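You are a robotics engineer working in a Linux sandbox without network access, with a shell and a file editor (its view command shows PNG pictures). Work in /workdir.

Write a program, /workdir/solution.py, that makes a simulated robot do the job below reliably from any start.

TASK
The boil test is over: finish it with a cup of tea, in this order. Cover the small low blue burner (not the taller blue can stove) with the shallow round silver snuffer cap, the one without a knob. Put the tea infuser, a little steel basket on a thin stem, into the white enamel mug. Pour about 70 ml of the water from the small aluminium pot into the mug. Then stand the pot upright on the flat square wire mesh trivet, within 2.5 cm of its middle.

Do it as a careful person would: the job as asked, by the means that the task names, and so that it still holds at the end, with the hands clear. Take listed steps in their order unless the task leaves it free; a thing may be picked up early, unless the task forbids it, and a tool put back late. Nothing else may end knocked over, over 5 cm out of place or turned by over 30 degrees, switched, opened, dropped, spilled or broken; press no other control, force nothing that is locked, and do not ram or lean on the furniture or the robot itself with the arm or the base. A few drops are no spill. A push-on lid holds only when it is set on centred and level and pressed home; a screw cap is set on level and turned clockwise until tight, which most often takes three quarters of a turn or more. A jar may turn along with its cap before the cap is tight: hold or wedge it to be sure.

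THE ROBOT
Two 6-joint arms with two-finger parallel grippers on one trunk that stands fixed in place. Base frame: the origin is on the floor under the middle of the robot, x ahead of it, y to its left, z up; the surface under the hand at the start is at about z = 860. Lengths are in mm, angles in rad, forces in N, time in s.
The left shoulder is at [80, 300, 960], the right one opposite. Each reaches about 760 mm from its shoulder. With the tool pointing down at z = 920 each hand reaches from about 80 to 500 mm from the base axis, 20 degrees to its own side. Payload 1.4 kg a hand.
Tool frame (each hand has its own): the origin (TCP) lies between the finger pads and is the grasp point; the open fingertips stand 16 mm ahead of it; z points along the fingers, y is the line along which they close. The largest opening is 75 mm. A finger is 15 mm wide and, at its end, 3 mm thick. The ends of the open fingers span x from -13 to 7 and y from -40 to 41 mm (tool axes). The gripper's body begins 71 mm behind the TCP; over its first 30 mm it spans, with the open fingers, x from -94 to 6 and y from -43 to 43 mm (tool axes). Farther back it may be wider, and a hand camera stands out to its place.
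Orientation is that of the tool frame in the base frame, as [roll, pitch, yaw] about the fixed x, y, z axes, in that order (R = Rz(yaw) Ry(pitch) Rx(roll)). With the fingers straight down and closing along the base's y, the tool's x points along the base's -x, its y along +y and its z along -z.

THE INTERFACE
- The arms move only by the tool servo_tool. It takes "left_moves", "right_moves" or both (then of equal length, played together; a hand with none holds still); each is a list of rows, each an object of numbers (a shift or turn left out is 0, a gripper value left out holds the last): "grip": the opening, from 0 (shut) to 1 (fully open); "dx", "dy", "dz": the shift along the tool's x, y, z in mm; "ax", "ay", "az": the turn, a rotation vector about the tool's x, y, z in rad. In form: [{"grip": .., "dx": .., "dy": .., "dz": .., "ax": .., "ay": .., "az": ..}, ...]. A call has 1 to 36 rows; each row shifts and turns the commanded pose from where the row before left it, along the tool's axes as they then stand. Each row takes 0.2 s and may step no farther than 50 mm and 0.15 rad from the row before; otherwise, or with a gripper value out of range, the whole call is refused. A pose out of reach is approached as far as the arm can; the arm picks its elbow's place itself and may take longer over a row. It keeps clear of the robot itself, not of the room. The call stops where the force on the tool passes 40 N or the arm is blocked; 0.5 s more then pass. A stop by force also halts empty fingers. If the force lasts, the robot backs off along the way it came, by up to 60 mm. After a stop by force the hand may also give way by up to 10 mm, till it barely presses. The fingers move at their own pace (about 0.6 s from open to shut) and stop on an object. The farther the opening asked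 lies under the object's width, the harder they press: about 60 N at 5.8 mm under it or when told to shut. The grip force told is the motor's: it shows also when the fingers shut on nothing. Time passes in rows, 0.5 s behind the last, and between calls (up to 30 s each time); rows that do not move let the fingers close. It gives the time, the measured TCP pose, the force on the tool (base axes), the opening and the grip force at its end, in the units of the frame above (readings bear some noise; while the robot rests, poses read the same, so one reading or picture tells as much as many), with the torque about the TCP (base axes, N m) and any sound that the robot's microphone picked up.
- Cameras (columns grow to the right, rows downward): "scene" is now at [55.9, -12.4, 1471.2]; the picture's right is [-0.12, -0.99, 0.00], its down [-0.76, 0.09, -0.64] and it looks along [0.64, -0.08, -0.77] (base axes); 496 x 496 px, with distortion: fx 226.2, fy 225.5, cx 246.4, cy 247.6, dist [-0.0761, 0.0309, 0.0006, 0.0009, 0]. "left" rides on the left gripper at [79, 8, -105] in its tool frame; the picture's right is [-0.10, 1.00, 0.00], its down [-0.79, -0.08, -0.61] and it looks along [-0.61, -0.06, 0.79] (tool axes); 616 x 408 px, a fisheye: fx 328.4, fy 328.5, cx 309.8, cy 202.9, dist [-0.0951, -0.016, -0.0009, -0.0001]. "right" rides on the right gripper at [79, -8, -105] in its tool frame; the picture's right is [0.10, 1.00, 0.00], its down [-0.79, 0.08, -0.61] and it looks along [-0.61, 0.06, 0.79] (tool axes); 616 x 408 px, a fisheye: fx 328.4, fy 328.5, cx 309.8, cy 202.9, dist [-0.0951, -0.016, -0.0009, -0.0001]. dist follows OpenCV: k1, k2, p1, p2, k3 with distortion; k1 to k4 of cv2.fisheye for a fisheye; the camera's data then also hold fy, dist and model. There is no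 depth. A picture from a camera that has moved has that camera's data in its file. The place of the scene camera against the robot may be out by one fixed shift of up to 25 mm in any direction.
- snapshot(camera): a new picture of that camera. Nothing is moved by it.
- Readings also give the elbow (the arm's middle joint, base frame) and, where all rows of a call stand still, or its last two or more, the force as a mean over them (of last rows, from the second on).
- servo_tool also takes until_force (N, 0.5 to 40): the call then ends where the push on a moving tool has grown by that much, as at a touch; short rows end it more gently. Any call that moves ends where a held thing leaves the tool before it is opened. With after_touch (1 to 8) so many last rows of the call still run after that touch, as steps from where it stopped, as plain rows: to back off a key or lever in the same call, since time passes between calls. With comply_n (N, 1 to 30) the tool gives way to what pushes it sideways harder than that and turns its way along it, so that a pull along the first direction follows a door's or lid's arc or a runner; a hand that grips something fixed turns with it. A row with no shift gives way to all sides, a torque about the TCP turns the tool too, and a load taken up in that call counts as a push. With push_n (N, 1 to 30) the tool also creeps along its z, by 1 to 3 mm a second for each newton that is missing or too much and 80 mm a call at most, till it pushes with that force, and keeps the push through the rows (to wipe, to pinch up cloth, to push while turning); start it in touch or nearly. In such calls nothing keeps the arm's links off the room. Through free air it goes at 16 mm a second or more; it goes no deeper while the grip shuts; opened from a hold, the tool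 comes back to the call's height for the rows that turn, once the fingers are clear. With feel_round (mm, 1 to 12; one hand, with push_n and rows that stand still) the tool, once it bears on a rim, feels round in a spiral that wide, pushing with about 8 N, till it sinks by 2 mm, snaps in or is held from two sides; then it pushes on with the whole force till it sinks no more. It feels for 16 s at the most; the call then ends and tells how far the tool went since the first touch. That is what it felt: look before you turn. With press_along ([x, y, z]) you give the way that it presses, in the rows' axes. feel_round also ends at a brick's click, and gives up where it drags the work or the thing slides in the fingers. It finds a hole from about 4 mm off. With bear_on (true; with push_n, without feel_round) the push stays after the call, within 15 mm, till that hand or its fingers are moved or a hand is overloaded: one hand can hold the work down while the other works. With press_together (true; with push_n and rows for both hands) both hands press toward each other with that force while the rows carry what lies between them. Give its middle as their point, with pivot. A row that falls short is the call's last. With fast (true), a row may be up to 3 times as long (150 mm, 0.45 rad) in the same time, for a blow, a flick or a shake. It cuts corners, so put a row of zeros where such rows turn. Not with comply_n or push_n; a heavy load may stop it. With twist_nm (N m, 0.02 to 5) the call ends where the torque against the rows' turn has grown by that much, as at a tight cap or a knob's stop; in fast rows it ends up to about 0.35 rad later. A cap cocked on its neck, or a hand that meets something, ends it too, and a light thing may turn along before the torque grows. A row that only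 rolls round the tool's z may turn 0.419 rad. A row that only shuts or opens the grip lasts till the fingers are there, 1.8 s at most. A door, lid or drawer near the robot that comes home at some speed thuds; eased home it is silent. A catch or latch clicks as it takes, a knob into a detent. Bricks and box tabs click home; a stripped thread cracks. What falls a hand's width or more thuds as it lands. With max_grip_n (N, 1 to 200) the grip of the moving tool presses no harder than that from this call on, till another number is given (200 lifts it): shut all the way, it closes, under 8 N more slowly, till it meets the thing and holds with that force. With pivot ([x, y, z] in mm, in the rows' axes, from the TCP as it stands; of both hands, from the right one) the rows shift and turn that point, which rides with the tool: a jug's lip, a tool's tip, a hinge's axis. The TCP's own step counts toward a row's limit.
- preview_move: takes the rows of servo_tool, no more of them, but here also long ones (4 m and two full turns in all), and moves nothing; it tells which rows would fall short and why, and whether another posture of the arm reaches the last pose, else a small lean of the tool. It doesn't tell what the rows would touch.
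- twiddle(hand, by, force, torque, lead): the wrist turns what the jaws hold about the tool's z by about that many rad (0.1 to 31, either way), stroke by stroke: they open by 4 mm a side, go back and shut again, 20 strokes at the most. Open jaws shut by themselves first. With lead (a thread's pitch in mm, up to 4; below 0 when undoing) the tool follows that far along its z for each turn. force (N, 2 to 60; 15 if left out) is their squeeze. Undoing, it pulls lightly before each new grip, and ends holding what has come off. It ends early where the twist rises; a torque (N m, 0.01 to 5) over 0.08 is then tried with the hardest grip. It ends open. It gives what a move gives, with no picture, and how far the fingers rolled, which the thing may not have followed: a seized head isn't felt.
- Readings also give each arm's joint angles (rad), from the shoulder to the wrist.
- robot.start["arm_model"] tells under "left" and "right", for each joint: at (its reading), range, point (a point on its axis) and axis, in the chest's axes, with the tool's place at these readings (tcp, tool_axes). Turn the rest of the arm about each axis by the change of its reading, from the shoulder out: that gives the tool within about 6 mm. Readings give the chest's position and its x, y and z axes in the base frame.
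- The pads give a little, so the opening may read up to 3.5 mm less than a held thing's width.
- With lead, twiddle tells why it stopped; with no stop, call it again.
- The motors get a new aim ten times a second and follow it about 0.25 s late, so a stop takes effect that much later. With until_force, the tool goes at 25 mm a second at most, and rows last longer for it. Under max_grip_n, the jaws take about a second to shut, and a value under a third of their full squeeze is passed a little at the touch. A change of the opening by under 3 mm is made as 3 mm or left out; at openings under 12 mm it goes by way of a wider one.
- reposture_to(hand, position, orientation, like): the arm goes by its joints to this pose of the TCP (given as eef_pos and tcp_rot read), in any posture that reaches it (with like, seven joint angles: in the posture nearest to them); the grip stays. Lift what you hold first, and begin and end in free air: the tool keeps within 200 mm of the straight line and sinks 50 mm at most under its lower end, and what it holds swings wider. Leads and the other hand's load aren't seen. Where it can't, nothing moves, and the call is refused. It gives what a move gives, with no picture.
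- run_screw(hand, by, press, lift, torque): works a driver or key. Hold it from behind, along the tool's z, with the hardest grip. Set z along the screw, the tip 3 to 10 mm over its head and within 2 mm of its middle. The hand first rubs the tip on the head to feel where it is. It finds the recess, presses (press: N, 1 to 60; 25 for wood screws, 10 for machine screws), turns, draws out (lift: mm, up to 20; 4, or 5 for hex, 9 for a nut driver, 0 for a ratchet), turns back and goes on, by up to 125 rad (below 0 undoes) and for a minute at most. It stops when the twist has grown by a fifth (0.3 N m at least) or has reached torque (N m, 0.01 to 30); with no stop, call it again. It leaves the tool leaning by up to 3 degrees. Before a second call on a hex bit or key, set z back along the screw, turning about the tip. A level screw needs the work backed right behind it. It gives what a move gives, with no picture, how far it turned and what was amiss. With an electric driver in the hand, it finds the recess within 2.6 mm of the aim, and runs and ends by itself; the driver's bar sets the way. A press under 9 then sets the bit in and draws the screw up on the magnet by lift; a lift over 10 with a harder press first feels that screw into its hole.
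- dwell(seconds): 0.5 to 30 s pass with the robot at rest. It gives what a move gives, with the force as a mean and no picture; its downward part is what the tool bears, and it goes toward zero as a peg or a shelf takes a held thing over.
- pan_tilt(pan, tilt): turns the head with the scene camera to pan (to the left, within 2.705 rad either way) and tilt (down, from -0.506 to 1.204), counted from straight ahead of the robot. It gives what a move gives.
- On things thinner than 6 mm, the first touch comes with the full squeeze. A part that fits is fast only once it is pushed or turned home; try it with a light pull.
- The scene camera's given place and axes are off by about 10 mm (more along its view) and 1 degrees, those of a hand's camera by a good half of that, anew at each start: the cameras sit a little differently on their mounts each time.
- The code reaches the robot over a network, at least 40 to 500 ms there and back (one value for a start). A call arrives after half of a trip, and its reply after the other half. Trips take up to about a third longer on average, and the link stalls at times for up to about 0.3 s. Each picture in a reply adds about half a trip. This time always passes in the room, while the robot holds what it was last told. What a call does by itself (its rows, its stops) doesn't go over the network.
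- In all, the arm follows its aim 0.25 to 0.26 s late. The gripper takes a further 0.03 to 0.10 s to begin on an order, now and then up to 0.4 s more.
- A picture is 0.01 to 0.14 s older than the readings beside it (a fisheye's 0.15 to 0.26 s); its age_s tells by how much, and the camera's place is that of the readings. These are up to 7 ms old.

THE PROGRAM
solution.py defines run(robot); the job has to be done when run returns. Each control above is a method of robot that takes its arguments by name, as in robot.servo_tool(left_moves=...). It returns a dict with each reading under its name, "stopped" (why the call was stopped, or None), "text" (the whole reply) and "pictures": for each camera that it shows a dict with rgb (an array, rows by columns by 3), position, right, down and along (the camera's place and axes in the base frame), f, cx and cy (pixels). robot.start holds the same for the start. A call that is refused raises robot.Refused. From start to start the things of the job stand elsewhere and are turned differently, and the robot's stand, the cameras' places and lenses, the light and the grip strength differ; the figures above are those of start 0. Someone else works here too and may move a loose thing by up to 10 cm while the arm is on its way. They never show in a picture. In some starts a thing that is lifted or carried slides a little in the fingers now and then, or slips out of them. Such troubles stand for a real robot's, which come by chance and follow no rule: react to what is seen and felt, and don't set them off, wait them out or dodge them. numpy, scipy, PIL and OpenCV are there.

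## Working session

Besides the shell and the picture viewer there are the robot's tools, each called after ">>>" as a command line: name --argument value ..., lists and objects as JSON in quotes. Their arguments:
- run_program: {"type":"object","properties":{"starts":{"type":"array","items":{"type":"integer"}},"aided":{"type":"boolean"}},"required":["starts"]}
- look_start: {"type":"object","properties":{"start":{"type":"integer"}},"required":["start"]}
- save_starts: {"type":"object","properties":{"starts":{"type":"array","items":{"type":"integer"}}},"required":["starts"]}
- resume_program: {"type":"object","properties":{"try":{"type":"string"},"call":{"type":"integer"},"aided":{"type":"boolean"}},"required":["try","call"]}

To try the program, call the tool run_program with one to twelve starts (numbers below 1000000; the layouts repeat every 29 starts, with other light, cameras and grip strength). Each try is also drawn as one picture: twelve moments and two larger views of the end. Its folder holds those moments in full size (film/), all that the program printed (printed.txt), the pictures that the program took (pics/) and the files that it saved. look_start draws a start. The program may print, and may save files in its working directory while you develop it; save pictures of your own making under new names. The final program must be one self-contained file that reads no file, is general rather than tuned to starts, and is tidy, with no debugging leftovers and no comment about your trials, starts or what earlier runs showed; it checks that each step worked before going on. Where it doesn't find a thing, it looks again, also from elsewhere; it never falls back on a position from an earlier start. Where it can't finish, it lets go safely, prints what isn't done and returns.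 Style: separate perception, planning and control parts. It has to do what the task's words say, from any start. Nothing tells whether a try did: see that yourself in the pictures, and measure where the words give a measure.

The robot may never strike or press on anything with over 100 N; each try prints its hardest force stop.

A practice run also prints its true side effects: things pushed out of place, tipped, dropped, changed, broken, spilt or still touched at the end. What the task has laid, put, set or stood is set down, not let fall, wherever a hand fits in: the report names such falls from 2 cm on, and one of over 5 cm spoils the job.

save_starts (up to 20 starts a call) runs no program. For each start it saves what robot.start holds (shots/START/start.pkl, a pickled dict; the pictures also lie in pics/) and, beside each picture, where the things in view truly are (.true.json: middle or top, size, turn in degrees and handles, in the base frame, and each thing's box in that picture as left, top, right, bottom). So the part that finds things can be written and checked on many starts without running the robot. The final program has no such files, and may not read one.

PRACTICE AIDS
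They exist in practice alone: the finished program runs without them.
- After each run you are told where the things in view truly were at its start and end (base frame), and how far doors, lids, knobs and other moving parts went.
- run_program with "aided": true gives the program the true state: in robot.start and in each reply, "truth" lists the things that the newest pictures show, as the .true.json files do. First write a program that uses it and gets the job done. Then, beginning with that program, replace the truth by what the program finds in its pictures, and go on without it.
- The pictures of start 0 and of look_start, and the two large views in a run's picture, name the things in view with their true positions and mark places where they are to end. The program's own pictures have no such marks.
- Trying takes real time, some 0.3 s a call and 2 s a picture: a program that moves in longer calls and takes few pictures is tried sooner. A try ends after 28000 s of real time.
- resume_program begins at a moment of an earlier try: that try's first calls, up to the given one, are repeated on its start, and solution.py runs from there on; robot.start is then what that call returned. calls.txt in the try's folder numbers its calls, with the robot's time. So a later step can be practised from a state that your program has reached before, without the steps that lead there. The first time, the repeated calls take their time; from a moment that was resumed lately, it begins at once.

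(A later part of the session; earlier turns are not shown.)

```bash
cd /workdir/dev; cat src/4_kin.py src/5_plan.py
```

```text
# ======================================================================================
# Planning: the arm
# ======================================================================================

TOOL_DOWN = np.diag([-1.0, 1.0, -1.0])


def tool_axes(yaw, lean, roll=0.0):
    """Fingers down, then leaned toward the heading yaw; without roll they close along a level line."""
    return turn(UP * yaw) @ turn([0, -lean, 0]) @ TOOL_DOWN @ turn(UP * roll)


class Kinematics:
    """One arm: a turret, three parallel joints and a two-joint wrist."""

    JOINTS = [0, 1, 3, 4, 5, 6]
    LINK_WEIGHTS = np.array([0, 14, 10, 4.5, 4, 7])
    # Joint offsets, sag per N m, backlash, turn of the camera's mount, shift of the arm's foot.
    ERROR_SPREADS = np.r_[DEG * np.array([2, 1.2, 2, 2, 2, 2, 0.15, 0.3, 0.6, 1] + [0.12] * 6 + [0.5] * 3), 1, 1, 2]

    def __init__(self, model, chest):
        self.at, self.range, self.axis = (np.array(model[k])[self.JOINTS] for k in ("at", "range", "axis"))
        self.point = p = np.array(model["point"])[self.JOINTS] + chest
        self.tool = Pose(np.array(model["tcp"]) + chest, turn(turn_vector(np.transpose(model["tool_axes"]))))
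        wrist = p[4] + self.axis[4] * np.dot(p[5] - p[4], self.axis[4])
        self.wrist = self.tool.inverse().apply(wrist)
        self.base = np.array([p[0][0], p[0][1], p[1][2]])
        self.offset, self.upper, self.fore, self.link = np.linalg.norm(np.diff([self.base, *p[1:4], wrist], axis=0), axis=1)
        self.kink = self.at[2] - np.arccos(unit(p[2] - p[1]) @ unit(p[3] - p[2]))
        self.sign = np.sign(self.axis[0][2])

    def chain(self, q):
        """The joints' points and axes, and the tool's pose."""
        points, axes = np.vstack([self.point, self.tool.pos]), np.vstack([self.axis, self.tool.R.T])
        for i in range(6):
            T = turn(axes[i] * (q[i] - self.at[i]))
            points[i + 1:] = (points[i + 1:] - points[i]) @ T.T + points[i]
            axes[i + 1:] = axes[i + 1:] @ T.T
        return points[:6], axes[:6], Pose(points[6], axes[6:].T)

    def forward(self, q):
        return self.chain(q)[2]

    def inverse(self, tool):
        """The joint angles for a pose, and how much reach is then left."""
        w = tool.apply(self.wrist) - self.base
        yaw = bearing(w)
        M = turn(-yaw * UP) @ tool.R @ TOOL_DOWN
        pitch, side, roll = np.arctan2(M[0, 2], M[2, 2]), -np.arcsin(M[1, 2]), np.arctan2(M[1, 0], M[1, 1])
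        out = np.hypot(w[0], w[1]) - self.offset + self.link * np.sin(pitch)
        up = w[2] + self.link * np.cos(pitch)
        span = np.hypot(out, up)
        bend = np.arccos(np.clip((span ** 2 - self.upper ** 2 - self.fore ** 2) / (2 * self.upper * self.fore), -1, 1))
        shoulder = np.arctan2(out, up) - np.arctan2(self.fore * np.sin(bend), self.upper + self.fore * np.cos(bend))
        elbow, s = bend + self.kink, self.sign
        q = np.array([s * yaw, shoulder, elbow, np.pi + pitch - shoulder - elbow, np.pi / 2 - s * side, -s * roll])
        return q, self.upper + self.fore - span

    def error_basis(self, q, slack, point):
        """How each unknown of the arm's error shifts and turns a point of the hand."""
        points, axes, tool = self.chain(q)
        middles = (points + np.vstack([points[1:], tool.pos])) / 2
        moments = [np.cross(middles[i:] - points[i], -UP).T @ self.LINK_WEIGHTS[i:] @ axes[i] / 1000 for i in range(6)]
        joints = np.vstack([np.cross(axes, point - points).T, axes.T])
        mount = np.vstack([np.cross(tool.R.T, point - tool.pos).T, tool.R])
        return np.hstack([joints, (joints * moments)[:, 1:5], joints * slack, mount, np.eye(6)[:, :3]])


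class ArmModel:
    """An arm's kinematics together with what the bench map knows of its errors."""

    SPARE_REACH = 5.0

    def __init__(self, side, kinematics, bench):
        self.side, self.kin, self.bench = side, kinematics, bench
        self.mount = None

    def error(self, q, point, slack=0.0):
        return self.bench.error(self.side, self.kin.error_basis(q, slack, point))

    def as_read(self, tool, slack=0.0):
        """What the arm reads when its tool truly has this pose."""
        read = tool
        for _ in range(2):
            read = tool + -self.error(self.kin.inverse(read)[0], read.pos, slack)
        return read

    def reaches(self, tool):
        def leeway(pose):
            q, spare = self.kin.inverse(pose)
            low, high = self.kin.range.T
            return min(spare, 150 * np.minimum(q - low, high - q).min()) - self.SPARE_REACH

        rough = leeway(tool)
        return (rough if abs(rough) > 30 else leeway(self.as_read(tool))) > 0

    def outward(self, place):
        return bearing(place - self.kin.base)

    def easy_pose(self, place, lean=0.0, swing=0.0, roll=0.0):
        """A pose at this place that leans no more than asked for, or than it must."""
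        for needed in np.arange(lean, 80 * DEG, 2 * DEG):
            tool = Pose(np.asarray(place, float), tool_axes(self.outward(place) + swing, needed, roll))
            if self.reaches(tool):
                return tool
        return None


# ======================================================================================
# Planning: grasps, paths and the pour
# ======================================================================================

@dataclass(frozen=True)
class Load:
    """A thing in the hand, with its pose in tool axes."""

    shape: Shape
    pose: Pose

    def tool_for(self, thing):
        return thing @ self.pose.inverse()


@lru_cache(maxsize=None)
def hand_balls(gap):
    """Balls (x, y, z, radius) in tool axes that cover the fingers, the gripper, the wrist and the camera."""
    finger = np.array([[1, 2, 11, 6], [-2, 3, 0, 8], [-6, 4, -16, 13], [-4, 8, -38, 14], [-28, 5, -36, 14], [-4, 12, -62, 16]])
    body = [[x, y, -88, 25] for x in (-15, -45, -72) for y in (-25, 25)] + [[-44, 0, z, 40] for z in (-130, -170)]
    camera = [[83, -7, -112, 14], [83, 7, -112, 14], [68, 0, -135, 12], [50, 0, -150, 12], [25, 0, -160, 12]]
    return np.vstack([(finger + [0, gap / 2, 0, 0]) * [1, side, 1, 1] for side in (-1, 1)] + [body, camera])


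@lru_cache(maxsize=None)
def thing_balls(shape):
    """Balls in the thing's own axes that cover its wall and its handle."""
    wall = [[*(heading(angle) * (radius - 2) + UP * height), 2]
            for radius, low, high in shape.body
            for height in np.linspace(low + 2, high - 2, int((high - low) / 8) + 1)
            for angle in np.linspace(0, 2 * np.pi, int(radius * 0.8), endpoint=False)]
    return np.array(wall + [[radius, 0, height, 5] for radius, height in shape.handle])


def posts(shape, pose):
    """Upright cylinders (x, y, top, radius) that cover a thing."""
    tipped = np.sqrt(max(1 - pose.z[2] ** 2, 0))
    body = [[*(pose.apply(UP * height) + UP * radius * tipped), radius]
            for radius, low, high in shape.body for height in np.linspace(high, low, 1 + int(tipped * (high - low) / 6))]
    return body + [[*pose.apply([radius, 0, height + 3]), 9] for radius, height in shape.handle[1:6:2]]


class Planner:
    """Chooses poses and paths that an arm reaches and that keep clear of the things on the bench."""

    TRAVEL_Z = BENCH_Z + 125
    ROOMS = (24, 13, 5)
    SWINGS = np.arange(-70, 71, 5) * DEG
    APPROACH = 42.0
    LENS = np.array([79.0, 0.0, -105.0])

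    def __init__(self, model, things, ignore=()):
        self.model, self.things = model, things
        self.posts = np.array([post for shape, pose in things.items() if shape not in ignore for post in posts(shape, pose)]
                              + [[0, 0, 0, 0]])

    def ignoring(self, *shapes):
        return Planner(self.model, self.things, shapes)

    @staticmethod
    def balls(tool, load=None, hand=True):
        parts = [(tool, hand_balls(OPENING))] if hand else []
        if load:
            parts.append((tool @ load.pose, thing_balls(load.shape)))
        return np.vstack([pose.apply(balls[:, :3]) for pose, balls in parts]), np.hstack([balls[:, 3] for _, balls in parts])

    def beside_posts(self, centres):
        return np.maximum(apart(centres[:, None], self.posts[:, :3]) - self.posts[:, 3], 0)

    def room(self, tool, load=None):
        """The clearance of the hand and its load from the things; the camera needs less from the flat bench."""
        centres, radii = self.balls(tool, load)
        gaps = np.hypot(self.beside_posts(centres), np.maximum(centres[:, 2:] - self.posts[:, 2], 0)).min(1) - radii
        return min(gaps.min(), 2.5 * (tool.apply(self.LENS)[2] - 14 - SHEET_Z))

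    def lift_for_room(self, tool, load, room):
        centres, radii = self.balls(tool, load)
        overlap = (radii[:, None] + room) ** 2 - self.beside_posts(centres) ** 2
        return np.where(overlap > 0, self.posts[:, 2] + np.sqrt(np.abs(overlap)) - centres[:, 2:], 0).max()

    def lowest(self, tool, load=None):
        centres, radii = self.balls(tool, load)
        return (centres[:, 2] - radii).min()

    def drawn_in(self, tool):
        """The pose, or the nearest one toward or away from the shoulder that is within reach."""
        outward = heading(self.model.outward(tool.pos))
        for back in sorted(np.arange(-60, 200, 4), key=abs):
            if self.model.reaches(tool.shifted(-back * outward)):
                return tool.shifted(-back * outward)
        return None

    def way_up(self, tool, load=None, height=TRAVEL_Z):
        """Poses from this one upward, as far as the arm gets, till all of the hand and its load is at a height."""
        rise = height - self.lowest(tool, load)
        way = [tool]
        for step in np.linspace(0, rise, int(np.ceil(max(rise, 0) / 20)) + 1)[1:]:
            way.append(self.drawn_in(tool.shifted(UP * step)) or way[-1])
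        return way

    def clear(self, way, load, room):
        """Whether the straight stretches between the poses are within reach and have so much room."""
        for start, end in zip(way, way[1:]):
            step = end - start
            count = int(np.linalg.norm(step[:3]) / 15 + np.linalg.norm(step[3:]) / 0.1) + 1
            for tool in (start + step * part for part in np.arange(1, count + 1) / count):
                if self.room(tool, load) < room or not self.model.reaches(tool):
                    return False
        return True

    def route(self, start, end, load):
        """A way to carry a load without tipping it: up no higher than is needed, across, and down."""
        at_ends = min(self.room(start, load), self.room(end, load)) - 1
        for height in self.TRAVEL_Z + np.array([-75, -45, -20, 0, 20]):
            up, down = self.way_up(start, load, height), self.way_up(end, load, height)[::-1]
            across = [up[-1], down[0]]
            room = min([self.ROOMS[0]] + [self.room(tool, load) - 1 for tool in across])
            if room > self.ROOMS[-1] and self.clear(across, load, room) and self.clear(up + down, load, min(at_ends, 5)):
                return (up + down)[1:]
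        return None

    def high_route(self, start, end, load):
        return self.way_up(start, load)[1:] + self.way_up(end, load)[::-1]

    def viewpoint(self, place, radius=45.0, swing=0.0):
        """A pose from which the camera sees a place from close by and from above."""
        yaw = self.model.outward(place) + swing
        choices = product(np.arange(190, 450, 20), np.arange(30, 58, 3) * DEG)
        for distance, elevation in sorted(choices, key=lambda choice: choice[0] - 8 * choice[1] / DEG):
            axes = tool_axes(yaw, 84 * DEG - elevation - np.arctan(radius / distance))
            camera = place + distance * (UP * np.sin(elevation) - heading(yaw) * np.cos(elevation))
            tool = Pose(camera - axes @ self.model.mount.pos, axes)
            if self.lowest(tool) > BENCH_Z + 65 and self.room(tool) > self.ROOMS[0] and self.model.reaches(tool):
                return tool
        return None

    def backed_off(self, tool):
        return self.drawn_in(tool.shifted(-self.APPROACH * tool.z))

    def approachable(self, tool, room):
        """Whether the empty hand can come down to a pose and leave it again."""
        if self.room(tool) < room or not self.model.reaches(tool):
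            return False
        back = self.backed_off(tool)
        return back is not None and all(self.room(pose) >= room for pose in self.way_up(back))

    def lookout(self, tool, load, target):
        """A pose above and behind this one from which the hand's camera sees the target's top past the load."""
        def slopes(points):
            x, _, z = (points - self.model.mount.pos).T
            return x / np.maximum(z, 1)

        top = self.things[target].pos + UP * target.height + heading(np.arange(12) * 30 * DEG) * target.radius
        hidden = -0.5 if load.shape is INFUSER else slopes(load.pose.apply(thing_balls(load.shape)[:, :3])).max()
        choices = []
        for lift, back in product(np.arange(0, 121, 20), np.arange(0, 201, 20)):
            pose = tool.shifted(UP * lift - np.cross(tool.R[:, 1], UP) * back)
            if self.room(pose, load) > self.ROOMS[1] - 5 * (lift + back == 0) and self.model.reaches(pose):
                seen = slopes(pose.inverse().apply(top))
                choices.append((((seen > hidden + 0.02) & (seen < -0.06)).mean() - (lift + back) / 600, pose))
        return max(choices, key=lambda choice: choice[0], default=(0, tool))[1]

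    def grasps(self, shape, holds):
        """All ways to take a thing across its diameter, each with its cost."""
        thing, style = self.things[shape], GRASP_STYLES[shape]
        outward = self.model.outward(thing.pos)
        for swing, lean, (pad, height, extra) in product(self.SWINGS, np.arange(*style.leans, 2) * DEG, holds):
            axes = tool_axes(outward + swing, lean)
            cost = extra + abs(lean / DEG - style.best_lean) + 0.25 * abs(swing) / DEG
            if shape.handle and height < shape.handle[0][1] + 12:
                off_handle = np.arccos(min(abs(axes[:, 1] @ thing.R[:, 0]), 1)) / DEG
                if off_handle < 33:
                    continue
                cost += max(48 - off_handle, 0)
            yield cost, Pose(thing.apply(UP * height) - axes @ pad, axes)

    def setting(self, load, foot, room):
        """The tool's pose for standing the load at a place."""
        stood = load.tool_for(Pose(np.zeros(3), np.eye(3)))
        facing_out = self.model.outward(foot) - bearing(np.cross(stood.R[:, 1], UP))
        planner = self.ignoring(load.shape, *(shape for shape, pose in self.things.items() if apart(pose.pos, foot) < 25))
        for swing in sorted(self.SWINGS, key=abs):
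            tool = Pose(foot, turn(UP * (facing_out + swing))) @ stood
            if self.model.reaches(tool.shifted(UP * GRASP_STYLES[load.shape].descent)) and planner.approachable(tool, room):
                return tool
        return None

    def best_setting(self, load, foot):
        return next(filter(None, (self.setting(load, foot, room) for room in self.ROOMS)), None)

    def free_places(self, shape):
        """Places nearer to the robot where the thing could stand for a while, the handiest first."""
        here = self.things[shape].pos
        feet = lattice(np.arange(400, max(here[0] - 50, 520), 20), np.arange(-160, 161, 20), [BENCH_Z])
        others = self.ignoring(shape).beside_posts(feet).min(1)
        room = np.minimum(others, apart(feet, self.things[TRIVET].pos) - 25) - shape.radius
        cost = (0.2 * np.abs(feet[:, 1]) if shape is INFUSER else 0.5 * apart(feet, here)) - np.minimum(others, 110)
        return [feet[i] for i in cost.argsort() if room[i] > 30 and apart(feet[i], here) > 45]

    def pours(self, load, last_tilt):
        """The pours that the arm can do with the pot held so, the best first."""
        mug, infuser = self.things[MUG].pos, self.things[INFUSER].apply(UP * 100)
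        stood = load.tool_for(Pose(np.zeros(3), np.eye(3)))
        hand_yaw, outward = bearing(np.cross(stood.R[:, 1], UP)), self.model.outward(mug)
        choices = []
        for swing, aside in product(self.SWINGS[::2], np.arange(-55, 56, 11) * DEG):
            pour = Pour(self, load, turn(UP * (outward + swing - hand_yaw)), heading(outward + swing + aside))
            off_handle = abs(wrap(hand_yaw + aside)) / DEG
            off_stream = min(apart(infuser, mug + pour.way * along) for along in (-25, -10, 5, 20))
            cost = (np.interp(off_handle, [25, 60], [100, 0]) + np.interp(off_stream, [5, 16], [50, 0])
                    + 0.2 * abs(swing) / DEG + 0.2 * abs(abs(aside) / DEG - 35))
            choices.append((cost, pour))
        for _, pour in sorted(choices, key=lambda choice: choice[0]):
            if all(self.model.reaches(pour.tool(tilt)) for tilt in np.linspace(last_tilt + 3 * DEG, 0, 6)):
                yield pour


@dataclass(frozen=True)
class Pour:
    """The pot tips toward a level direction; its lip, and its lowest edge where drips run to, stay over the mug."""

    planner: Planner
    load: Load
    upright: np.ndarray
    way: np.ndarray

    def tool(self, tilt):
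        tipping = turn(np.cross(UP, self.way) * tilt)
        lip = self.planner.things[MUG].pos + UP * MUG.height + self.way * np.interp(tilt / DEG, [30, 65], [0, 8])
        pot = Pose(lip - tipping @ (self.way * Water.LIP[0] + UP * Water.LIP[1]), tipping @ self.upright)
        tool = self.load.tool_for(pot)
        return tool.shifted(UP * self.planner.lift_for_room(tool, self.load, 9))


@dataclass(frozen=True)
class GraspStyle:
    leans: tuple      # range of the hand's lean, in degrees
    best_lean: float
    force: float
    gaps: tuple       # range of the opening when the thing is held
    descent: float    # how far it comes straight down to its goal
    holds: list       # each a point of the pads, the height on the thing's axis that it goes to, and a cost
    far_holds: list   # more of them, which reach farther but serve only to bring the thing closer


GRASP_STYLES = {
    CAP: GraspStyle((20, 60), 38, 20, (56, 68), 28, [([-1, 0, 7], 14.5, 0), ([-2, 0, 11], 14, 8)], [([0, 0, 12], 19, 20)]),
    INFUSER: GraspStyle((14, 58), 28, 25, (4, 14), 88, [([-1, 0, 6], 95, 0)], []),
    POT: GraspStyle((36, 76), 46, 60, (56, 69), 20, [([-1, 0, 3], 43, 0), ([-2, 0, 7], 45, 8)], [([0, 0, 11], 59, 25)]),
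}


def choose_grasp(planners, shape, usable, far=False):
    """The planner and pose of the roomiest and cheapest grasp with which the rest of the step can be done."""
    holds = GRASP_STYLES[shape].holds + GRASP_STYLES[shape].far_holds * far
    choices = [(cost, planner, tool) for planner in (one.ignoring(shape) for one in planners)
               for cost, tool in planner.grasps(shape, holds) if planner.model.kin.inverse(tool)[1] > -25]
    verdicts = {}
    for room, (cost, planner, tool) in product(Planner.ROOMS, sorted(choices, key=lambda choice: choice[0])):
        load = Load(shape, tool.inverse() @ planner.things[shape])
        kind = (room, planner, *load.pose.pos.round(1))
        if verdicts.get(kind, True) and planner.approachable(tool, room):
            verdicts[kind] = usable(planner, load, room)
            if verdicts[kind]:
                DEV.plan = (room, round(cost))  #DEV
                return planner, tool
    return None
```

```bash
cd /workdir/dev; cat src/6_arm.py src/devtools.py; cat lg.sh ed.py
```

```text
# ======================================================================================
# Control: one arm
# ======================================================================================

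class Arm:
    """Moves one hand to true poses and takes its pictures."""

    BACKLASH = 0.12 * DEG
    CORRECTION = np.array([8, 8, 8, 0.04, 0.04, 0.04])

    def __init__(self, robot, model):
        self.robot, self.model, self.side, self.kin = robot, model, model.side, model.kin
        self.sign = 1 if self.side == "left" else -1
        self.q, self.slack, self.load = self.kin.at, np.zeros(6), None
        self.note(robot.start)
        self.command = self.read

    def note(self, reply):
        def reading(name):
            return np.array(reply[f"{self.side}_{name}"], float)

        self.read = Pose(reading("eef_pos"), Rotation.from_euler("xyz", reading("tcp_rot")).as_matrix())
        self.gap, self.stopped = float(reading("finger_gap")), reply["stopped"]
        q = self.kin.inverse(self.read)[0]
        self.q, self.slack = q, np.clip(self.slack + (q - self.q) / self.BACKLASH, -1, 1)
        self.reply = reply  #DEV

    @property
    def pose(self):
        return self.read + self.model.error(self.q, self.read.pos, self.slack)

    def play(self, commands, grip=None, **options):
        """Sends a list of commanded poses, one for each 0.2 s."""
        for first in range(0, len(commands), 36):
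            rows = []
            for command in commands[first:first + 36]:
                step = self.command.inverse() @ command
                rows.append(dict(zip(("dx", "dy", "dz", "ax", "ay", "az"), map(float, [*step.pos, *turn_vector(step.R)]))))
                self.command = command
            if grip is not None:
                rows[0]["grip"] = float(np.clip(grip / OPENING, 0, 1))
            self.note(self.robot.servo_tool(**{f"{self.side}_moves": rows}, **options))
            DEV.lag.append((self.side, [self.kin.inverse(c)[0] for c in commands[first:first + 36]], self.q, DEV.t, bool(self.load), DEV.calls, (self.command - self.read)[:3], self.read.pos))  #DEV
            if self.stopped:
                print("  STOP", DEV.calls, self.side, self.pose.pos.round(1), self.reply["text"][:400])  #DEV
                self.command = self.read
                raise Setback(f"the {self.side} arm stopped: {self.stopped}")

    @staticmethod
    def stretch(start, end, speed):
        way = end - start
        rows = int(max(np.linalg.norm(way[:3]), 300 * np.linalg.norm(way[3:])) / (0.2 * speed)) + 1
        return [start + way * part for part in np.arange(1, rows + 1) / rows]

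    def follow(self, poses, speed=130.0):
        """Moves through true poses in straight lines; the speed is in mm/s."""
        commands = [self.command]
        for pose in poses:
            commands += self.stretch(commands[-1], self.model.as_read(pose, self.slack), speed)
        self.play(commands[1:])

    def swing_to(self, pose, speed=150.0):
        """Moves to a true pose by the joints, which keeps the way within reach."""
        goal = self.model.as_read(pose, self.slack)
        rows = int(1.2 * len(self.stretch(self.command, goal, speed))) + 2
        between = np.linspace(self.kin.inverse(self.command)[0], self.kin.inverse(goal)[0], rows)[1:-1]
        self.play([self.kin.forward(q) for q in between] + [goal])

    def settle(self, pose, within=1.2, tries=3, speed=50.0):
        """Eases over to a true pose, and works off the joints' lag there; gives the distance that is left."""
        self.play(self.stretch(self.command, self.command + (self.model.as_read(pose, self.slack) - self.read), speed))
        for _ in range(tries):
            off = pose - self.pose
            if np.linalg.norm(off[:3]) < within and np.linalg.norm(off[3:]) < within * 0.5 * DEG:
                break
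            self.play([self.command + np.clip(off, -self.CORRECTION, self.CORRECTION)])
        return np.linalg.norm(pose.pos - self.pose.pos)

    def grip(self, gap, force=None):
        self.play([self.command] * 2, grip=gap, **({"max_grip_n": force} if force else {}))

    def picture(self):
        self.play([self.command])
        return View(self.side, self.robot.snapshot(camera=self.side)["pictures"][self.side])

    def look(self):
        """A view with the fingers masked and the pose that the arm's model gives."""
        view = self.picture()
        view.pose = view.read = self.read @ self.model.mount
        view = view.without(*(view.project(self.read.apply(shape)) for shape in [PALM_OUTLINE, *finger_outlines(self.gap)]))
        view.error_basis = self.kin.error_basis(self.q, self.slack, view.read.pos)
        self.model.bench.expect(view)
        DEV.view(view, self)  #DEV
        return view


import pickle, sys, time, os
np.set_printoptions(precision=2, suppress=True, linewidth=200)
class Dev:
    def __init__(s): s.views=[]; s.truth={}; s.tag=''; s.calls=0; s.t=0; s.tracks=[]; s.lag=[]
    def wrap(s, robot):
        class W:
            def __getattr__(w, k):
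                f=getattr(robot,k)
                if k in('start','Refused'): return f
                def call(**a):
                    r=f(**a); s.calls+=1; s.t=r.get('t',s.t)
                    for t in r.get('truth') or []: s.truth[t['name']]=t
                    for l in r['text'].split('\n'):
                        if 'sound' in l.lower() or 'heard' in l.lower(): print('  SOUND',l)
                    return r
                return call
        for t in robot.start.get('truth') or []: s.truth[t['name']]=t
        return W()
    N=dict(cap='silver snuffer cap',burner='small blue burner',infuser='steel tea infuser',mug='enamel mug',pot='aluminium pot',trivet='square mesh trivet')
    def at(s,n):
        t=s.truth[s.N[n]]; return np.array([*t['centre'][:2],t['foot_top_z'][0]],float)
    def say(s,n):
        t=s.truth.get(s.N[n]); return t and f"{n} {t['centre']} yaw {t['yaw']} tilt {t['tilt']} z {t['foot_top_z']}"
    def cmp(s,shape,pose):
        n=shape.name.split()[-1];t=s.truth.get(s.N[n])
        if not t: return ''
        c=np.array(t['centre'],float)-dict(mug=16,pot=5).get(n,0)*heading((t['yaw']+90*(n=='pot'))*DEG)
        return f"vs truth {(pose.apply(UP*shape.height/2)-c).round(1)} tilt {np.arccos(min(pose.z[2],1))/DEG:.1f}/{t['tilt']}"
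    def view(s, v, arm=None):
        v.tag=s.tag; v.truth={k:s.truth.get(n) for k,n in s.N.items()}; v.call=s.calls; v.t=s.t
        v.clear0=v.clear>0
        if arm: v.gap=arm.gap; v.mount=arm.model.mount; v.tool=arm.pose; v.load=arm.load and arm.load.shape.name; v.held=arm.load and arm.load.pose
        s.views.append(v)
    def dump(s):
        P=lambda p:(p.pos,p.R)
        out=[{k:(P(x) if isinstance(x,Pose) else x) for k,x in vars(v).items() if k in('camera','focal','centre','dist','fisheye','pose','read','error_basis','tag','truth','call','t','gap','mount','tool','load','held')}|dict(rgb=cv2.imencode('.png',v.rgb.astype(np.uint8))[1],clear=np.packbits(v.clear0)) for v in s.views]
        pickle.dump(s.lag,open('lag.pkl','wb'));pickle.dump(out,open('views.pkl','wb'))
    def run(s, main, robot):
        out=sys.stdout
        with open('log.txt','w') as f:
            sys.stdout=f
            try: main(s.wrap(robot))
            except BaseException:
                import traceback; traceback.print_exc(file=f); print('CRASH',traceback.format_exc()[-600:],file=out)
            finally: sys.stdout=out; s.dump()
DEV=Dev()
#!/bin/bash
for d in /workdir/runs/$1*; do echo "#### $(basename $d)"; sed -n '/== cover/,$p' $d/log.txt | grep -v '^ v[0-9]* .* True' | sed 's/  */ /g;s/\[ /[/g;s/ \]/]/g' | cut -c1-${2:-200}; done
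class F:
    def __init__(s,n):
        import glob; s.p=glob.glob(f'/workdir/dev/src/{n}*')[0]; s.s=open(s.p).read()
    def rep(s,a,b):
        assert s.s.count(a)==1,(s.s.count(a),a); s.s=s.s.replace(a,b); open(s.p,'w').write(s.s); return s
    def cut(s,a,b,new):
        i=s.s.index(a);j=s.s.index(b,i+1) if b else len(s.s); s.s=s.s[:i]+new+s.s[j:]; open(s.p,'w').write(s.s); return s
```

```bash
cd /workdir/dev; cat src/7_job.py; cat lib.py
```

```text
# ======================================================================================
# Control: looking, picking and placing
# ======================================================================================

class Hands:
    """The two arms at the bench; one works while the other waits at its side."""

    # Poses of the left hand (x, y, z, lean, swing, roll; angles in degrees); those of the right one are mirrored.
    PARK = (300, 430, 1060, 8, 0, 0)
    OVER_BARE_WOOD = [(400, 320, 1030, 0, 0, 0), (330, 240, 1030, 0, 30, 0), (300, 120, 1040, 0, 0, 0)]
    OVERVIEWS = [(350, 170, 1080, 2, 0, 0), (440, 20, 1030, 15, 20, -20)]
    FAR_VIEWS = [(590, 130, 1080, 30, -15, 15), (480, 250, 1140, 35, -20, 0), (560, 60, 1020, 35, 10, 10)]

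    def __init__(self, robot):
        self.robot, self.world = robot, World()
        self.bench = BenchMap(dict(scene=np.r_[[14.0] * 3, [0.7 * DEG] * 3],
                                   left=Kinematics.ERROR_SPREADS, right=Kinematics.ERROR_SPREADS))
        chest = np.array(robot.start["chest position"])
        self.arms = {side: Arm(robot, ArmModel(side, Kinematics(robot.start["arm_model"][side], chest), self.bench))
                     for side in ("left", "right")}
        self.arm, self.taken_at = self.arms["left"], None

    @property
    def planner(self):
        return Planner(self.arm.model, self.world.at, [self.arm.load.shape] if self.arm.load else [])

    def planners(self):
        return [Planner(arm.model, self.world.at) for arm in self.arms.values()]

    # ---- moving

    def rise(self):
        self.arm.follow(self.planner.way_up(self.arm.pose, self.arm.load)[1:])

    def travel(self, pose):
        """Takes the empty hand to a pose, over the top of all the things."""
        self.rise()
        way = self.planner.way_up(pose)[::-1]
        self.arm.swing_to(way[0])
        self.arm.follow(way[1:], 100)

    def go(self, station):
        x, y, z, lean, swing, roll = station
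        sign = self.arm.sign
        self.travel(self.arm.model.easy_pose(np.array([x, y * sign, z]), lean * DEG, swing * sign * DEG, roll * sign * DEG))

    def use(self, side):
        if side != self.arm.side:
            self.go(self.PARK)
            self.arm = self.arms[side]

    def carry(self, pose):
        route = self.planner.route(self.arm.pose, pose, self.arm.load)
        if route is None:
            raise Setback(f"there is no clear way for the {self.arm.load.shape.name}")
        self.arm.follow(route, 80)
        self.check_grip()

    # ---- looking

    def prepare(self):
        """Learns where the cameras and hands truly are, and finds the things."""
        for side in self.arms:
            self.use(side)
            found = []
            for station in self.OVER_BARE_WOOD:
                self.go(station)
                found.append(find_mount(self.arm.picture(), self.arm.read, self.arm.gap))
                print("mount", side, round(found[-1][0], 2), found[-1][1].pos)  #DEV
                if found[-1][0] > 0.85:
                    break
            self.arm.model.mount = max(found, key=lambda one: one[0])[1]
        self.use("left")
        self.bench.add(View("scene", self.robot.snapshot(camera="scene")["pictures"]["scene"]))
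        DEV.view(self.bench.tops[0].view)  #DEV
        views = self.survey(self.OVERVIEWS + self.FAR_VIEWS)
        for shape in (MUG, POT, BURNER, CAP, INFUSER, TRIVET):
            if not self.world.search(shape, views):
                self.search(shape)

    def located_view(self):
        view = self.arm.look()
        ok = self.bench.locate(view)  #DEV
        print(f" v{len(DEV.views) - 1}", self.arm.side, ok, *view.info)  #DEV
        return view  #DEV
        self.bench.locate(view)
        return view

    def survey(self, stations):
        views = []
        for side, station in product(sorted(self.arms, key=self.arm.side.__ne__), stations):
            self.use(side)
            self.go(station)
            views.append(self.located_view())
        return views

    def search(self, shape):
        for stations in (self.OVERVIEWS, self.OVER_BARE_WOOD + self.FAR_VIEWS[1:]):
            if self.world.search(shape, self.survey(stations)):
                return
        raise Trouble(f"the {shape.name} isn't to be seen")

    def observe(self, view):
        """Brings the things' places up to date; gives those that the view shows."""
        held = self.arm.load and self.arm.load.shape
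        if held:
            self.world.at[held] = self.arm.pose @ self.arm.load.pose
        seen = [shape for shape in self.world.loose() if shape is not held and self.world.track(shape, view)]
        print(f"  v{len(DEV.views) - 1}", " | ".join(DEV.tracks)); DEV.tracks.clear()  #DEV
        return seen

    def close_view(self, shape, swing=0.0):
        """A view from above of the thing's place, by the nearer hand that can take one."""
        place = self.world.at[shape].apply(UP * shape.height / 2)
        for planner in sorted(self.planners(), key=lambda one: apart(one.model.kin.base, place) - 120 * (one.model is self.arm.model)):
            pose = planner.viewpoint(place, np.hypot(shape.radius, shape.height / 2), swing)
            if pose:
                self.use(planner.model.side)
                self.travel(pose)
                return self.located_view()
        raise Trouble(f"the {shape.name} is too far away")

    def inspect(self, shape):
        """Finds the thing anew from close by, and gives that view."""
        for _ in range(4):
            supposed = self.world.at[shape]
            view = self.close_view(shape)
            if shape not in self.observe(view):
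                self.search(shape)
            elif apart(self.world.at[shape].pos, supposed.pos) < 15:
                self.world.doubtful.discard(shape)
                return view
        raise Trouble(f"the {shape.name} can't be made out")

    def glance(self):
        self.go(self.OVERVIEWS[0])
        self.observe(self.arm.look())

    # ---- handling

    def check_grip(self):
        low, high = GRASP_STYLES[self.arm.load.shape].gaps
        if not low < self.arm.gap < high:
            raise Setback(f"the {self.arm.load.shape.name} isn't in the hand")

    def check_load(self):
        """Measures how the load sits in the fingers; gives the view."""
        arm, shape = self.arm, self.arm.load.shape
        view = arm.look()
        self.check_grip()
        supposed = arm.pose @ arm.load.pose
        fit, seen = shape.pinpoint(view.whole(), supposed, hinge=arm.pose.R[:, 1])
        print(f"  v{len(DEV.views) - 1} load {fit:.2f} gap {arm.gap}", ((seen - supposed).reshape(2, 3) @ arm.pose.R / [[1], [DEG]]).round(1).ravel()[:5], DEV.cmp(shape, seen))  #DEV
        if fit > World.SEEN:
            arm.load = Load(shape, arm.pose.inverse() @ seen)
        return view

    def pick(self, shape, planner, tool):
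        self.use(planner.model.side)
        arm, supposed = self.arm, self.world.at[shape]
        print(f"pick {shape.name} c{DEV.calls} {arm.side} lean {np.arccos(-tool.z[2]) / DEG:.0f} swing {wrap(bearing(tool.z) - planner.model.outward(tool.pos)) / DEG:.0f}", DEV.plan)  #DEV
        ready = planner.backed_off(tool)
        self.travel(ready)
        arm.settle(ready, within=2, tries=1)
        view = arm.look()
        fit, seen = shape.pinpoint(view, supposed)
        print(f"  v{len(DEV.views) - 1} ready {fit:.2f}", seen.pos - supposed.pos, DEV.cmp(shape, seen))  #DEV
        if fit < World.SEEN or np.linalg.norm(seen.pos - supposed.pos) > 11:
            self.observe(view)
            raise Setback(f"the {shape.name} isn't where it was")
        tool = tool.shifted(seen.pos - supposed.pos)
        arm.settle(tool.shifted(-22 * tool.z), within=1.5, tries=2)
        arm.settle(tool)
        arm.grip(0, GRASP_STYLES[shape].force)
        print("  shut", arm.gap, (arm.pose - tool)[:3], "lag", (arm.command - arm.read)[:3], DEV.cmp(shape, seen))  #DEV
        held = arm.pose.inverse() @ seen
        arm.load, self.taken_at = Load(shape, Pose(held.pos * [1, 0, 1], held.R)), tool
        self.check_grip()
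        arm.settle(planner.drawn_in(tool.shifted(15 * UP)) or tool, within=4, tries=1)
        self.check_load()

    def bring_to(self, target, pose_at_target):
        """Carries the load to a pose that depends on the target's place, following the target if it is moved."""
        for _ in range(4):
            supposed, pose = self.world.at[target], pose_at_target()
            for stop in (self.planner.lookout(pose, self.arm.load, target), pose):
                if np.linalg.norm(stop.pos - self.arm.pose.pos) > 5:
                    self.carry(stop)
                    self.arm.settle(stop, within=2, tries=1)
                    view = self.check_load()
                    lost = target not in self.observe(view) and self.world.in_sight(target, view) > 0.7
                    if lost:
                        raise Setback(f"the {target.name} isn't where it was")
                    if apart(self.world.at[target].pos, supposed.pos) > 10:
                        break
            else:
                return
        raise Setback(f"the {target.name} doesn't stay in its place")

    def setting(self, foot):
        tool = self.planner.best_setting(self.arm.load, foot)
        if tool is None:
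            raise Setback(f"the {self.arm.load.shape.name} can't be set down there as it is held")
        return tool

    def over(self, foot):
        return self.setting(foot).shifted(UP * GRASP_STYLES[self.arm.load.shape].descent)

    def lower(self, foot):
        """Lowers the load, as it is turned, till it stands at the place under it."""
        arm = self.arm
        tool = arm.load.tool_for(Pose(foot, turn(UP * bearing((arm.pose @ arm.load.pose).R[:, 0]))))
        descent = GRASP_STYLES[arm.load.shape].descent
        for height in (descent - 8, 10):
            if arm.settle(tool.shifted(UP * height), speed=40) > 6:
                raise Setback(f"something is under the {arm.load.shape.name}")
        arm.settle(tool.shifted(-1.5 * UP), tries=1, speed=25)
        print("  down", (arm.pose - tool)[:3], "lag", (arm.command - arm.read)[:3]); self.check_load()  #DEV

    def release(self):
        arm = self.arm
        if arm.load:
            self.world.at[arm.load.shape] = (arm.pose @ arm.load.pose).levelled()
        arm.load = None
        arm.grip(arm.gap + 15)
        arm.settle(self.planner.backed_off(arm.pose) or arm.pose, tries=0)
        arm.grip(OPENING)

    def put_down(self, foot):
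        self.carry(self.over(foot))
        self.check_load()
        self.lower(foot)
        self.release()

    def let_go(self):
        """Stands what the hand still holds back where it came from, and takes the hand up."""
        arm, load = self.arm, self.arm.load
        if load and arm.gap > GRASP_STYLES[load.shape].gaps[0]:
            centres, radii = Planner.balls(self.taken_at, load, hand=False)
            tool = self.taken_at.shifted(UP * max(load.shape.floor - (centres[:, 2] - radii).min(), 0))
            if apart(arm.pose.pos, tool.pos) > 10:
                arm.follow(self.planner.route(arm.pose, tool, load) or self.planner.high_route(arm.pose, tool, load), 60)
            arm.settle(tool, tries=1)
        if load:
            self.world.doubtful.add(load.shape)
        if arm.gap < OPENING - 3:
            self.release()
        self.rise()

    def shift(self, shape):
        """Stands a thing at a free place that is easy to reach."""
        for foot in self.planner.free_places(shape)[:24:4]:
            choice = choose_grasp(self.planners(), shape, lambda planner, load, room: planner.setting(load, foot, room), far=True)
            if choice:
                print("shift", shape.name, foot)  #DEV
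                self.pick(shape, *choice)
                return self.put_down(foot)
        raise Trouble(f"the {shape.name} is out of reach")

    def take(self, shape, usable):
        """Picks a thing up so that it can be used; where that can't be done, first makes it easier to get at."""
        for _ in range(3):
            self.inspect(shape)
            choice = choose_grasp(self.planners(), shape, usable)
            if choice:
                return self.pick(shape, *choice)
            in_the_way = shape is CAP and min(apart(self.world.at[INFUSER].pos, self.world.at[one].pos) for one in (CAP, BURNER)) < 190
            if in_the_way:
                self.inspect(INFUSER)
            self.shift(INFUSER if in_the_way else shape)
        raise Trouble(f"there is no way to take the {shape.name}")


# ======================================================================================
# Control: the job
# ======================================================================================

class Job:
    """Each step does its work and then checks it; one that hasn't worked raises Setback and is begun again."""

    WANTED = 70.0
    TRIES = 5
    CAP_SEAT, MUG_FLOOR = 8.0, 3.5

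    def __init__(self, robot):
        self.hands = Hands(robot)
        self.world, self.at = self.hands.world, self.hands.world.at
        self.first_volume = None

    def attempt(self, step):
        for tries_left in reversed(range(self.TRIES)):
            try:
                self.hands.let_go()
                for shape in self.world.doubtful.intersection(self.world.loose()):
                    self.hands.inspect(shape)
                return step()
            except Setback as setback:
                print("SETBACK", DEV.calls, setback)  #DEV
                if not tries_left:
                    raise

    def snuff(self):
        def seat():
            return self.at[BURNER].pos + UP * self.CAP_SEAT

        hands = self.hands
        hands.take(CAP, lambda planner, load, room: planner.setting(load, seat(), room))
        hands.bring_to(BURNER, lambda: hands.over(seat()))
        view = hands.check_load()
        fit, burner = BURNER.pinpoint(self.world.unhidden(view, BURNER), self.at[BURNER])
        print(f"  burner {fit:.2f}", burner.pos - self.at[BURNER].pos, DEV.cmp(BURNER, burner))  #DEV
        if fit < World.SEEN:
            raise Setback("the burner isn't under the cap")
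        hands.lower(burner.pos + UP * self.CAP_SEAT)
        hands.release()
        view = hands.inspect(CAP)
        print("  END", self.at[CAP].pos - self.at[BURNER].pos, DEV.say("cap"), DEV.say("burner"))  #DEV
        if apart(self.at[CAP].pos, self.at[BURNER].pos) > 10:
            raise Setback("the cap isn't on the burner")
        self.world.join(BURNER, CAP)

    def infuse(self):
        def seat():
            return self.at[MUG].pos + UP * self.MUG_FLOOR + aside

        hands = self.hands
        hands.glance()
        aside = 14 * heading(hands.arms["right"].model.outward(self.at[MUG].pos) + 55 * DEG)
        hands.take(INFUSER, lambda planner, load, room: planner.setting(load, seat(), room))
        hands.bring_to(MUG, lambda: hands.over(seat()))
        hands.lower(seat())
        hands.release()
        self.world.join(INFUSER, MUG)
        view = hands.inspect(MUG)
        print("  END", DEV.say("infuser"), DEV.say("mug"))  #DEV

    def measure_pot(self):
        """The volume in the pot; also finds its handle."""
        views = [self.hands.inspect(POT), self.hands.close_view(POT, 25 * DEG), self.hands.close_view(POT, -25 * DEG)]
        readings = [Water.measure(view, POT.pinpoint(view, self.at[POT])[1]) for view in views]
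        print("  water", np.round(readings, 2).tolist(), "handle", bearing(self.at[POT].R[:, 0]) / DEG, bearing(POT.with_handle(views, self.at[POT]).R[:, 0]) / DEG, DEV.say("pot"))  #DEV
        self.at[POT] = POT.with_handle(views, self.at[POT])
        return np.median([volume for clarity, volume in readings])

    def serve(self):
        def seat():
            return self.at[TRIVET].pos + UP * TRIVET.height

        def usable(planner, load, room):
            return planner.setting(load, seat(), room) and next(planner.pours(load, last_tilt), None)

        def pour():
            best = next(hands.planner.pours(hands.arm.load, last_tilt), None)
            if best is None:
                raise Setback("the pot can't be poured as it is held")
            return best

        hands = self.hands
        volume = self.measure_pot()
        self.first_volume = self.first_volume or volume
        first_tilt, last_tilt = Water.tilt_keeping(volume) - 8 * DEG, Water.tilt_keeping(self.first_volume - self.WANTED)
        hands.take(POT, usable)
        hands.bring_to(MUG, lambda: pour().tool(0))
        plan, arm = pour(), hands.arm
        print(f"pour c{DEV.calls} {first_tilt / DEG:.1f} {last_tilt / DEG:.1f} way {bearing(plan.way) / DEG:.0f} hand {bearing(plan.tool(0).z) / DEG:.0f}")  #DEV
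        arm.follow([plan.tool(tilt) for tilt in np.linspace(0, first_tilt, 5)], 60)
        arm.settle(plan.tool(first_tilt), within=1.5, tries=2)
        hands.observe(hands.check_load())
        plan = Pour(hands.planner, arm.load, plan.upright, plan.way)
        lag = arm.command - arm.read
        arm.play([arm.model.as_read(plan.tool(tilt), arm.slack) + lag for tilt in np.linspace(first_tilt, last_tilt, 18)[1:]])
        print("  at last", (arm.pose - plan.tool(last_tilt))[:3], np.arccos((arm.pose @ arm.load.pose).z[2]) / DEG); hands.check_load()  #DEV
        arm.settle(plan.tool(last_tilt), within=1.5, tries=1)
        print("  at last", (arm.pose - plan.tool(last_tilt))[:3], np.arccos((arm.pose @ arm.load.pose).z[2]) / DEG); hands.check_load()  #DEV
        arm.follow([plan.tool(tilt).shifted(8 * UP) for tilt in np.linspace(last_tilt, 0, 8)[1:]], 110)
        hands.bring_to(TRIVET, lambda: hands.over(seat()))
        hands.lower(seat())
        hands.release()
        left = self.measure_pot()
        print("  END poured", self.first_volume - left, self.at[POT].pos - self.at[TRIVET].pos, DEV.say("trivet"))  #DEV
        hands.inspect(MUG)  #DEV


def run(robot):
    job = Job(robot)
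    steps = [("find the things", job.hands.prepare), ("cover the burner", job.snuff),
             ("put the infuser into the mug", job.infuse), ("pour the water and stand the pot on the trivet", job.serve)]
    try:
        while steps:
            DEV.tag = steps[0][0][:5]; print("==", steps[0][0], DEV.calls, DEV.t)  #DEV
            job.attempt(steps[0][1])
            steps.pop(0)
    except (Trouble, robot.Refused) as trouble:
        print(f"Not done: {'; '.join(name for name, _ in steps)} ({trouble})")
    job.hands.let_go()
    job.hands.go(Hands.PARK)
_run = run  #DEV
def run(robot): DEV.run(_run, robot)  #DEV
import glob,os,sys,json,pickle,time
os.environ['OMP_NUM_THREADS']='1';os.environ['OPENBLAS_NUM_THREADS']='1'
for _f in ['/workdir/dev/src/1_base.py','/workdir/dev/src/devtools.py']+sorted(glob.glob('/workdir/dev/src/[2-9]*.py')):
    exec(compile(open(_f).read(),_f,'exec'))
from cam import save,grid,start,truth
def views(run,pick=None):
    out=[]
    for i,d in enumerate(pickle.load(open(sorted(glob.glob(f'/workdir/runs/{run}'))[0]+'/views.pkl','rb'))):
        if pick and not pick(i,d): continue
        v=View.__new__(View);v.__dict__.update(d);v.i=i
        v.rgb=cv2.imdecode(d['rgb'],1).astype(np.float32);v.clear=np.unpackbits(d['clear']).reshape(v.rgb.shape[:2]).astype(np.float32)
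        for k in('pose','read','mount','tool','held'):
            if d.get(k):setattr(v,k,Pose(*d[k]))
        v.cues=Cues(v.rgb);out.append(v)
    return out
def show(v,s=1):
    im=v.rgb.astype(np.uint8)
    im=im[::-1,::-1] if v.fisheye else cv2.resize(im[140:340,100:400],(616,408),interpolation=cv2.INTER_CUBIC)
    im=cv2.resize(im,None,fx=s,fy=s,interpolation=cv2.INTER_AREA)
    cv2.putText(im,f'{v.i} {v.tag}',(4,14),0,.5,(0,255,0));return im
def crop(v,P,mm,size=300,lines=(),label=None,gamma=1):
    u=v.project(np.asarray(P,float));half=mm*v.focal[0]/np.linalg.norm(P-v.pose.pos);sg=-1 if v.fisheye else 1
    t=np.linspace(-half,half,size)*sg;g=(np.stack(np.meshgrid(t,t),-1)+u).astype(np.float32)
    im=cv2.remap((255*(v.rgb/255)**gamma).astype(np.uint8),g,None,cv2.INTER_CUBIC)
    for l in lines:
        for p in ((v.project(np.asarray(l,float)).reshape(-1,2)-u)*sg/half+1)*(size-1)/2: cv2.circle(im,(int(p[0]*8),int(p[1]*8)),7,(0,255,0),-1,cv2.LINE_AA,3)
    cv2.putText(im,label or f'{getattr(v,"i","")}',(4,14),0,.45,(255,255,0));return im
SH=dict(cap=CAP,burner=BURNER,pot=POT,mug=MUG,infuser=INFUSER,trivet=TRIVET)
def foot(t,n):
    c=np.array([*t['centre'][:2],SH[n].floor if n in SH else 860.])
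    if n=='mug':c-=16*heading(t['yaw']*DEG)
    if n=='pot':c-=5*heading((t['yaw']+90)*DEG)
    return c
def over(v,S,p,size=300,mm=None,label=None,gamma=.8):
    return crop(v,p.apply(UP*S.height/2),mm or max(S.radius*1.45,S.height*.62),size,[facing(l,v,p.pos[None],p.z) for l in S.lines],label,gamma)
BY={S.name:S for S in SH.values()}
```

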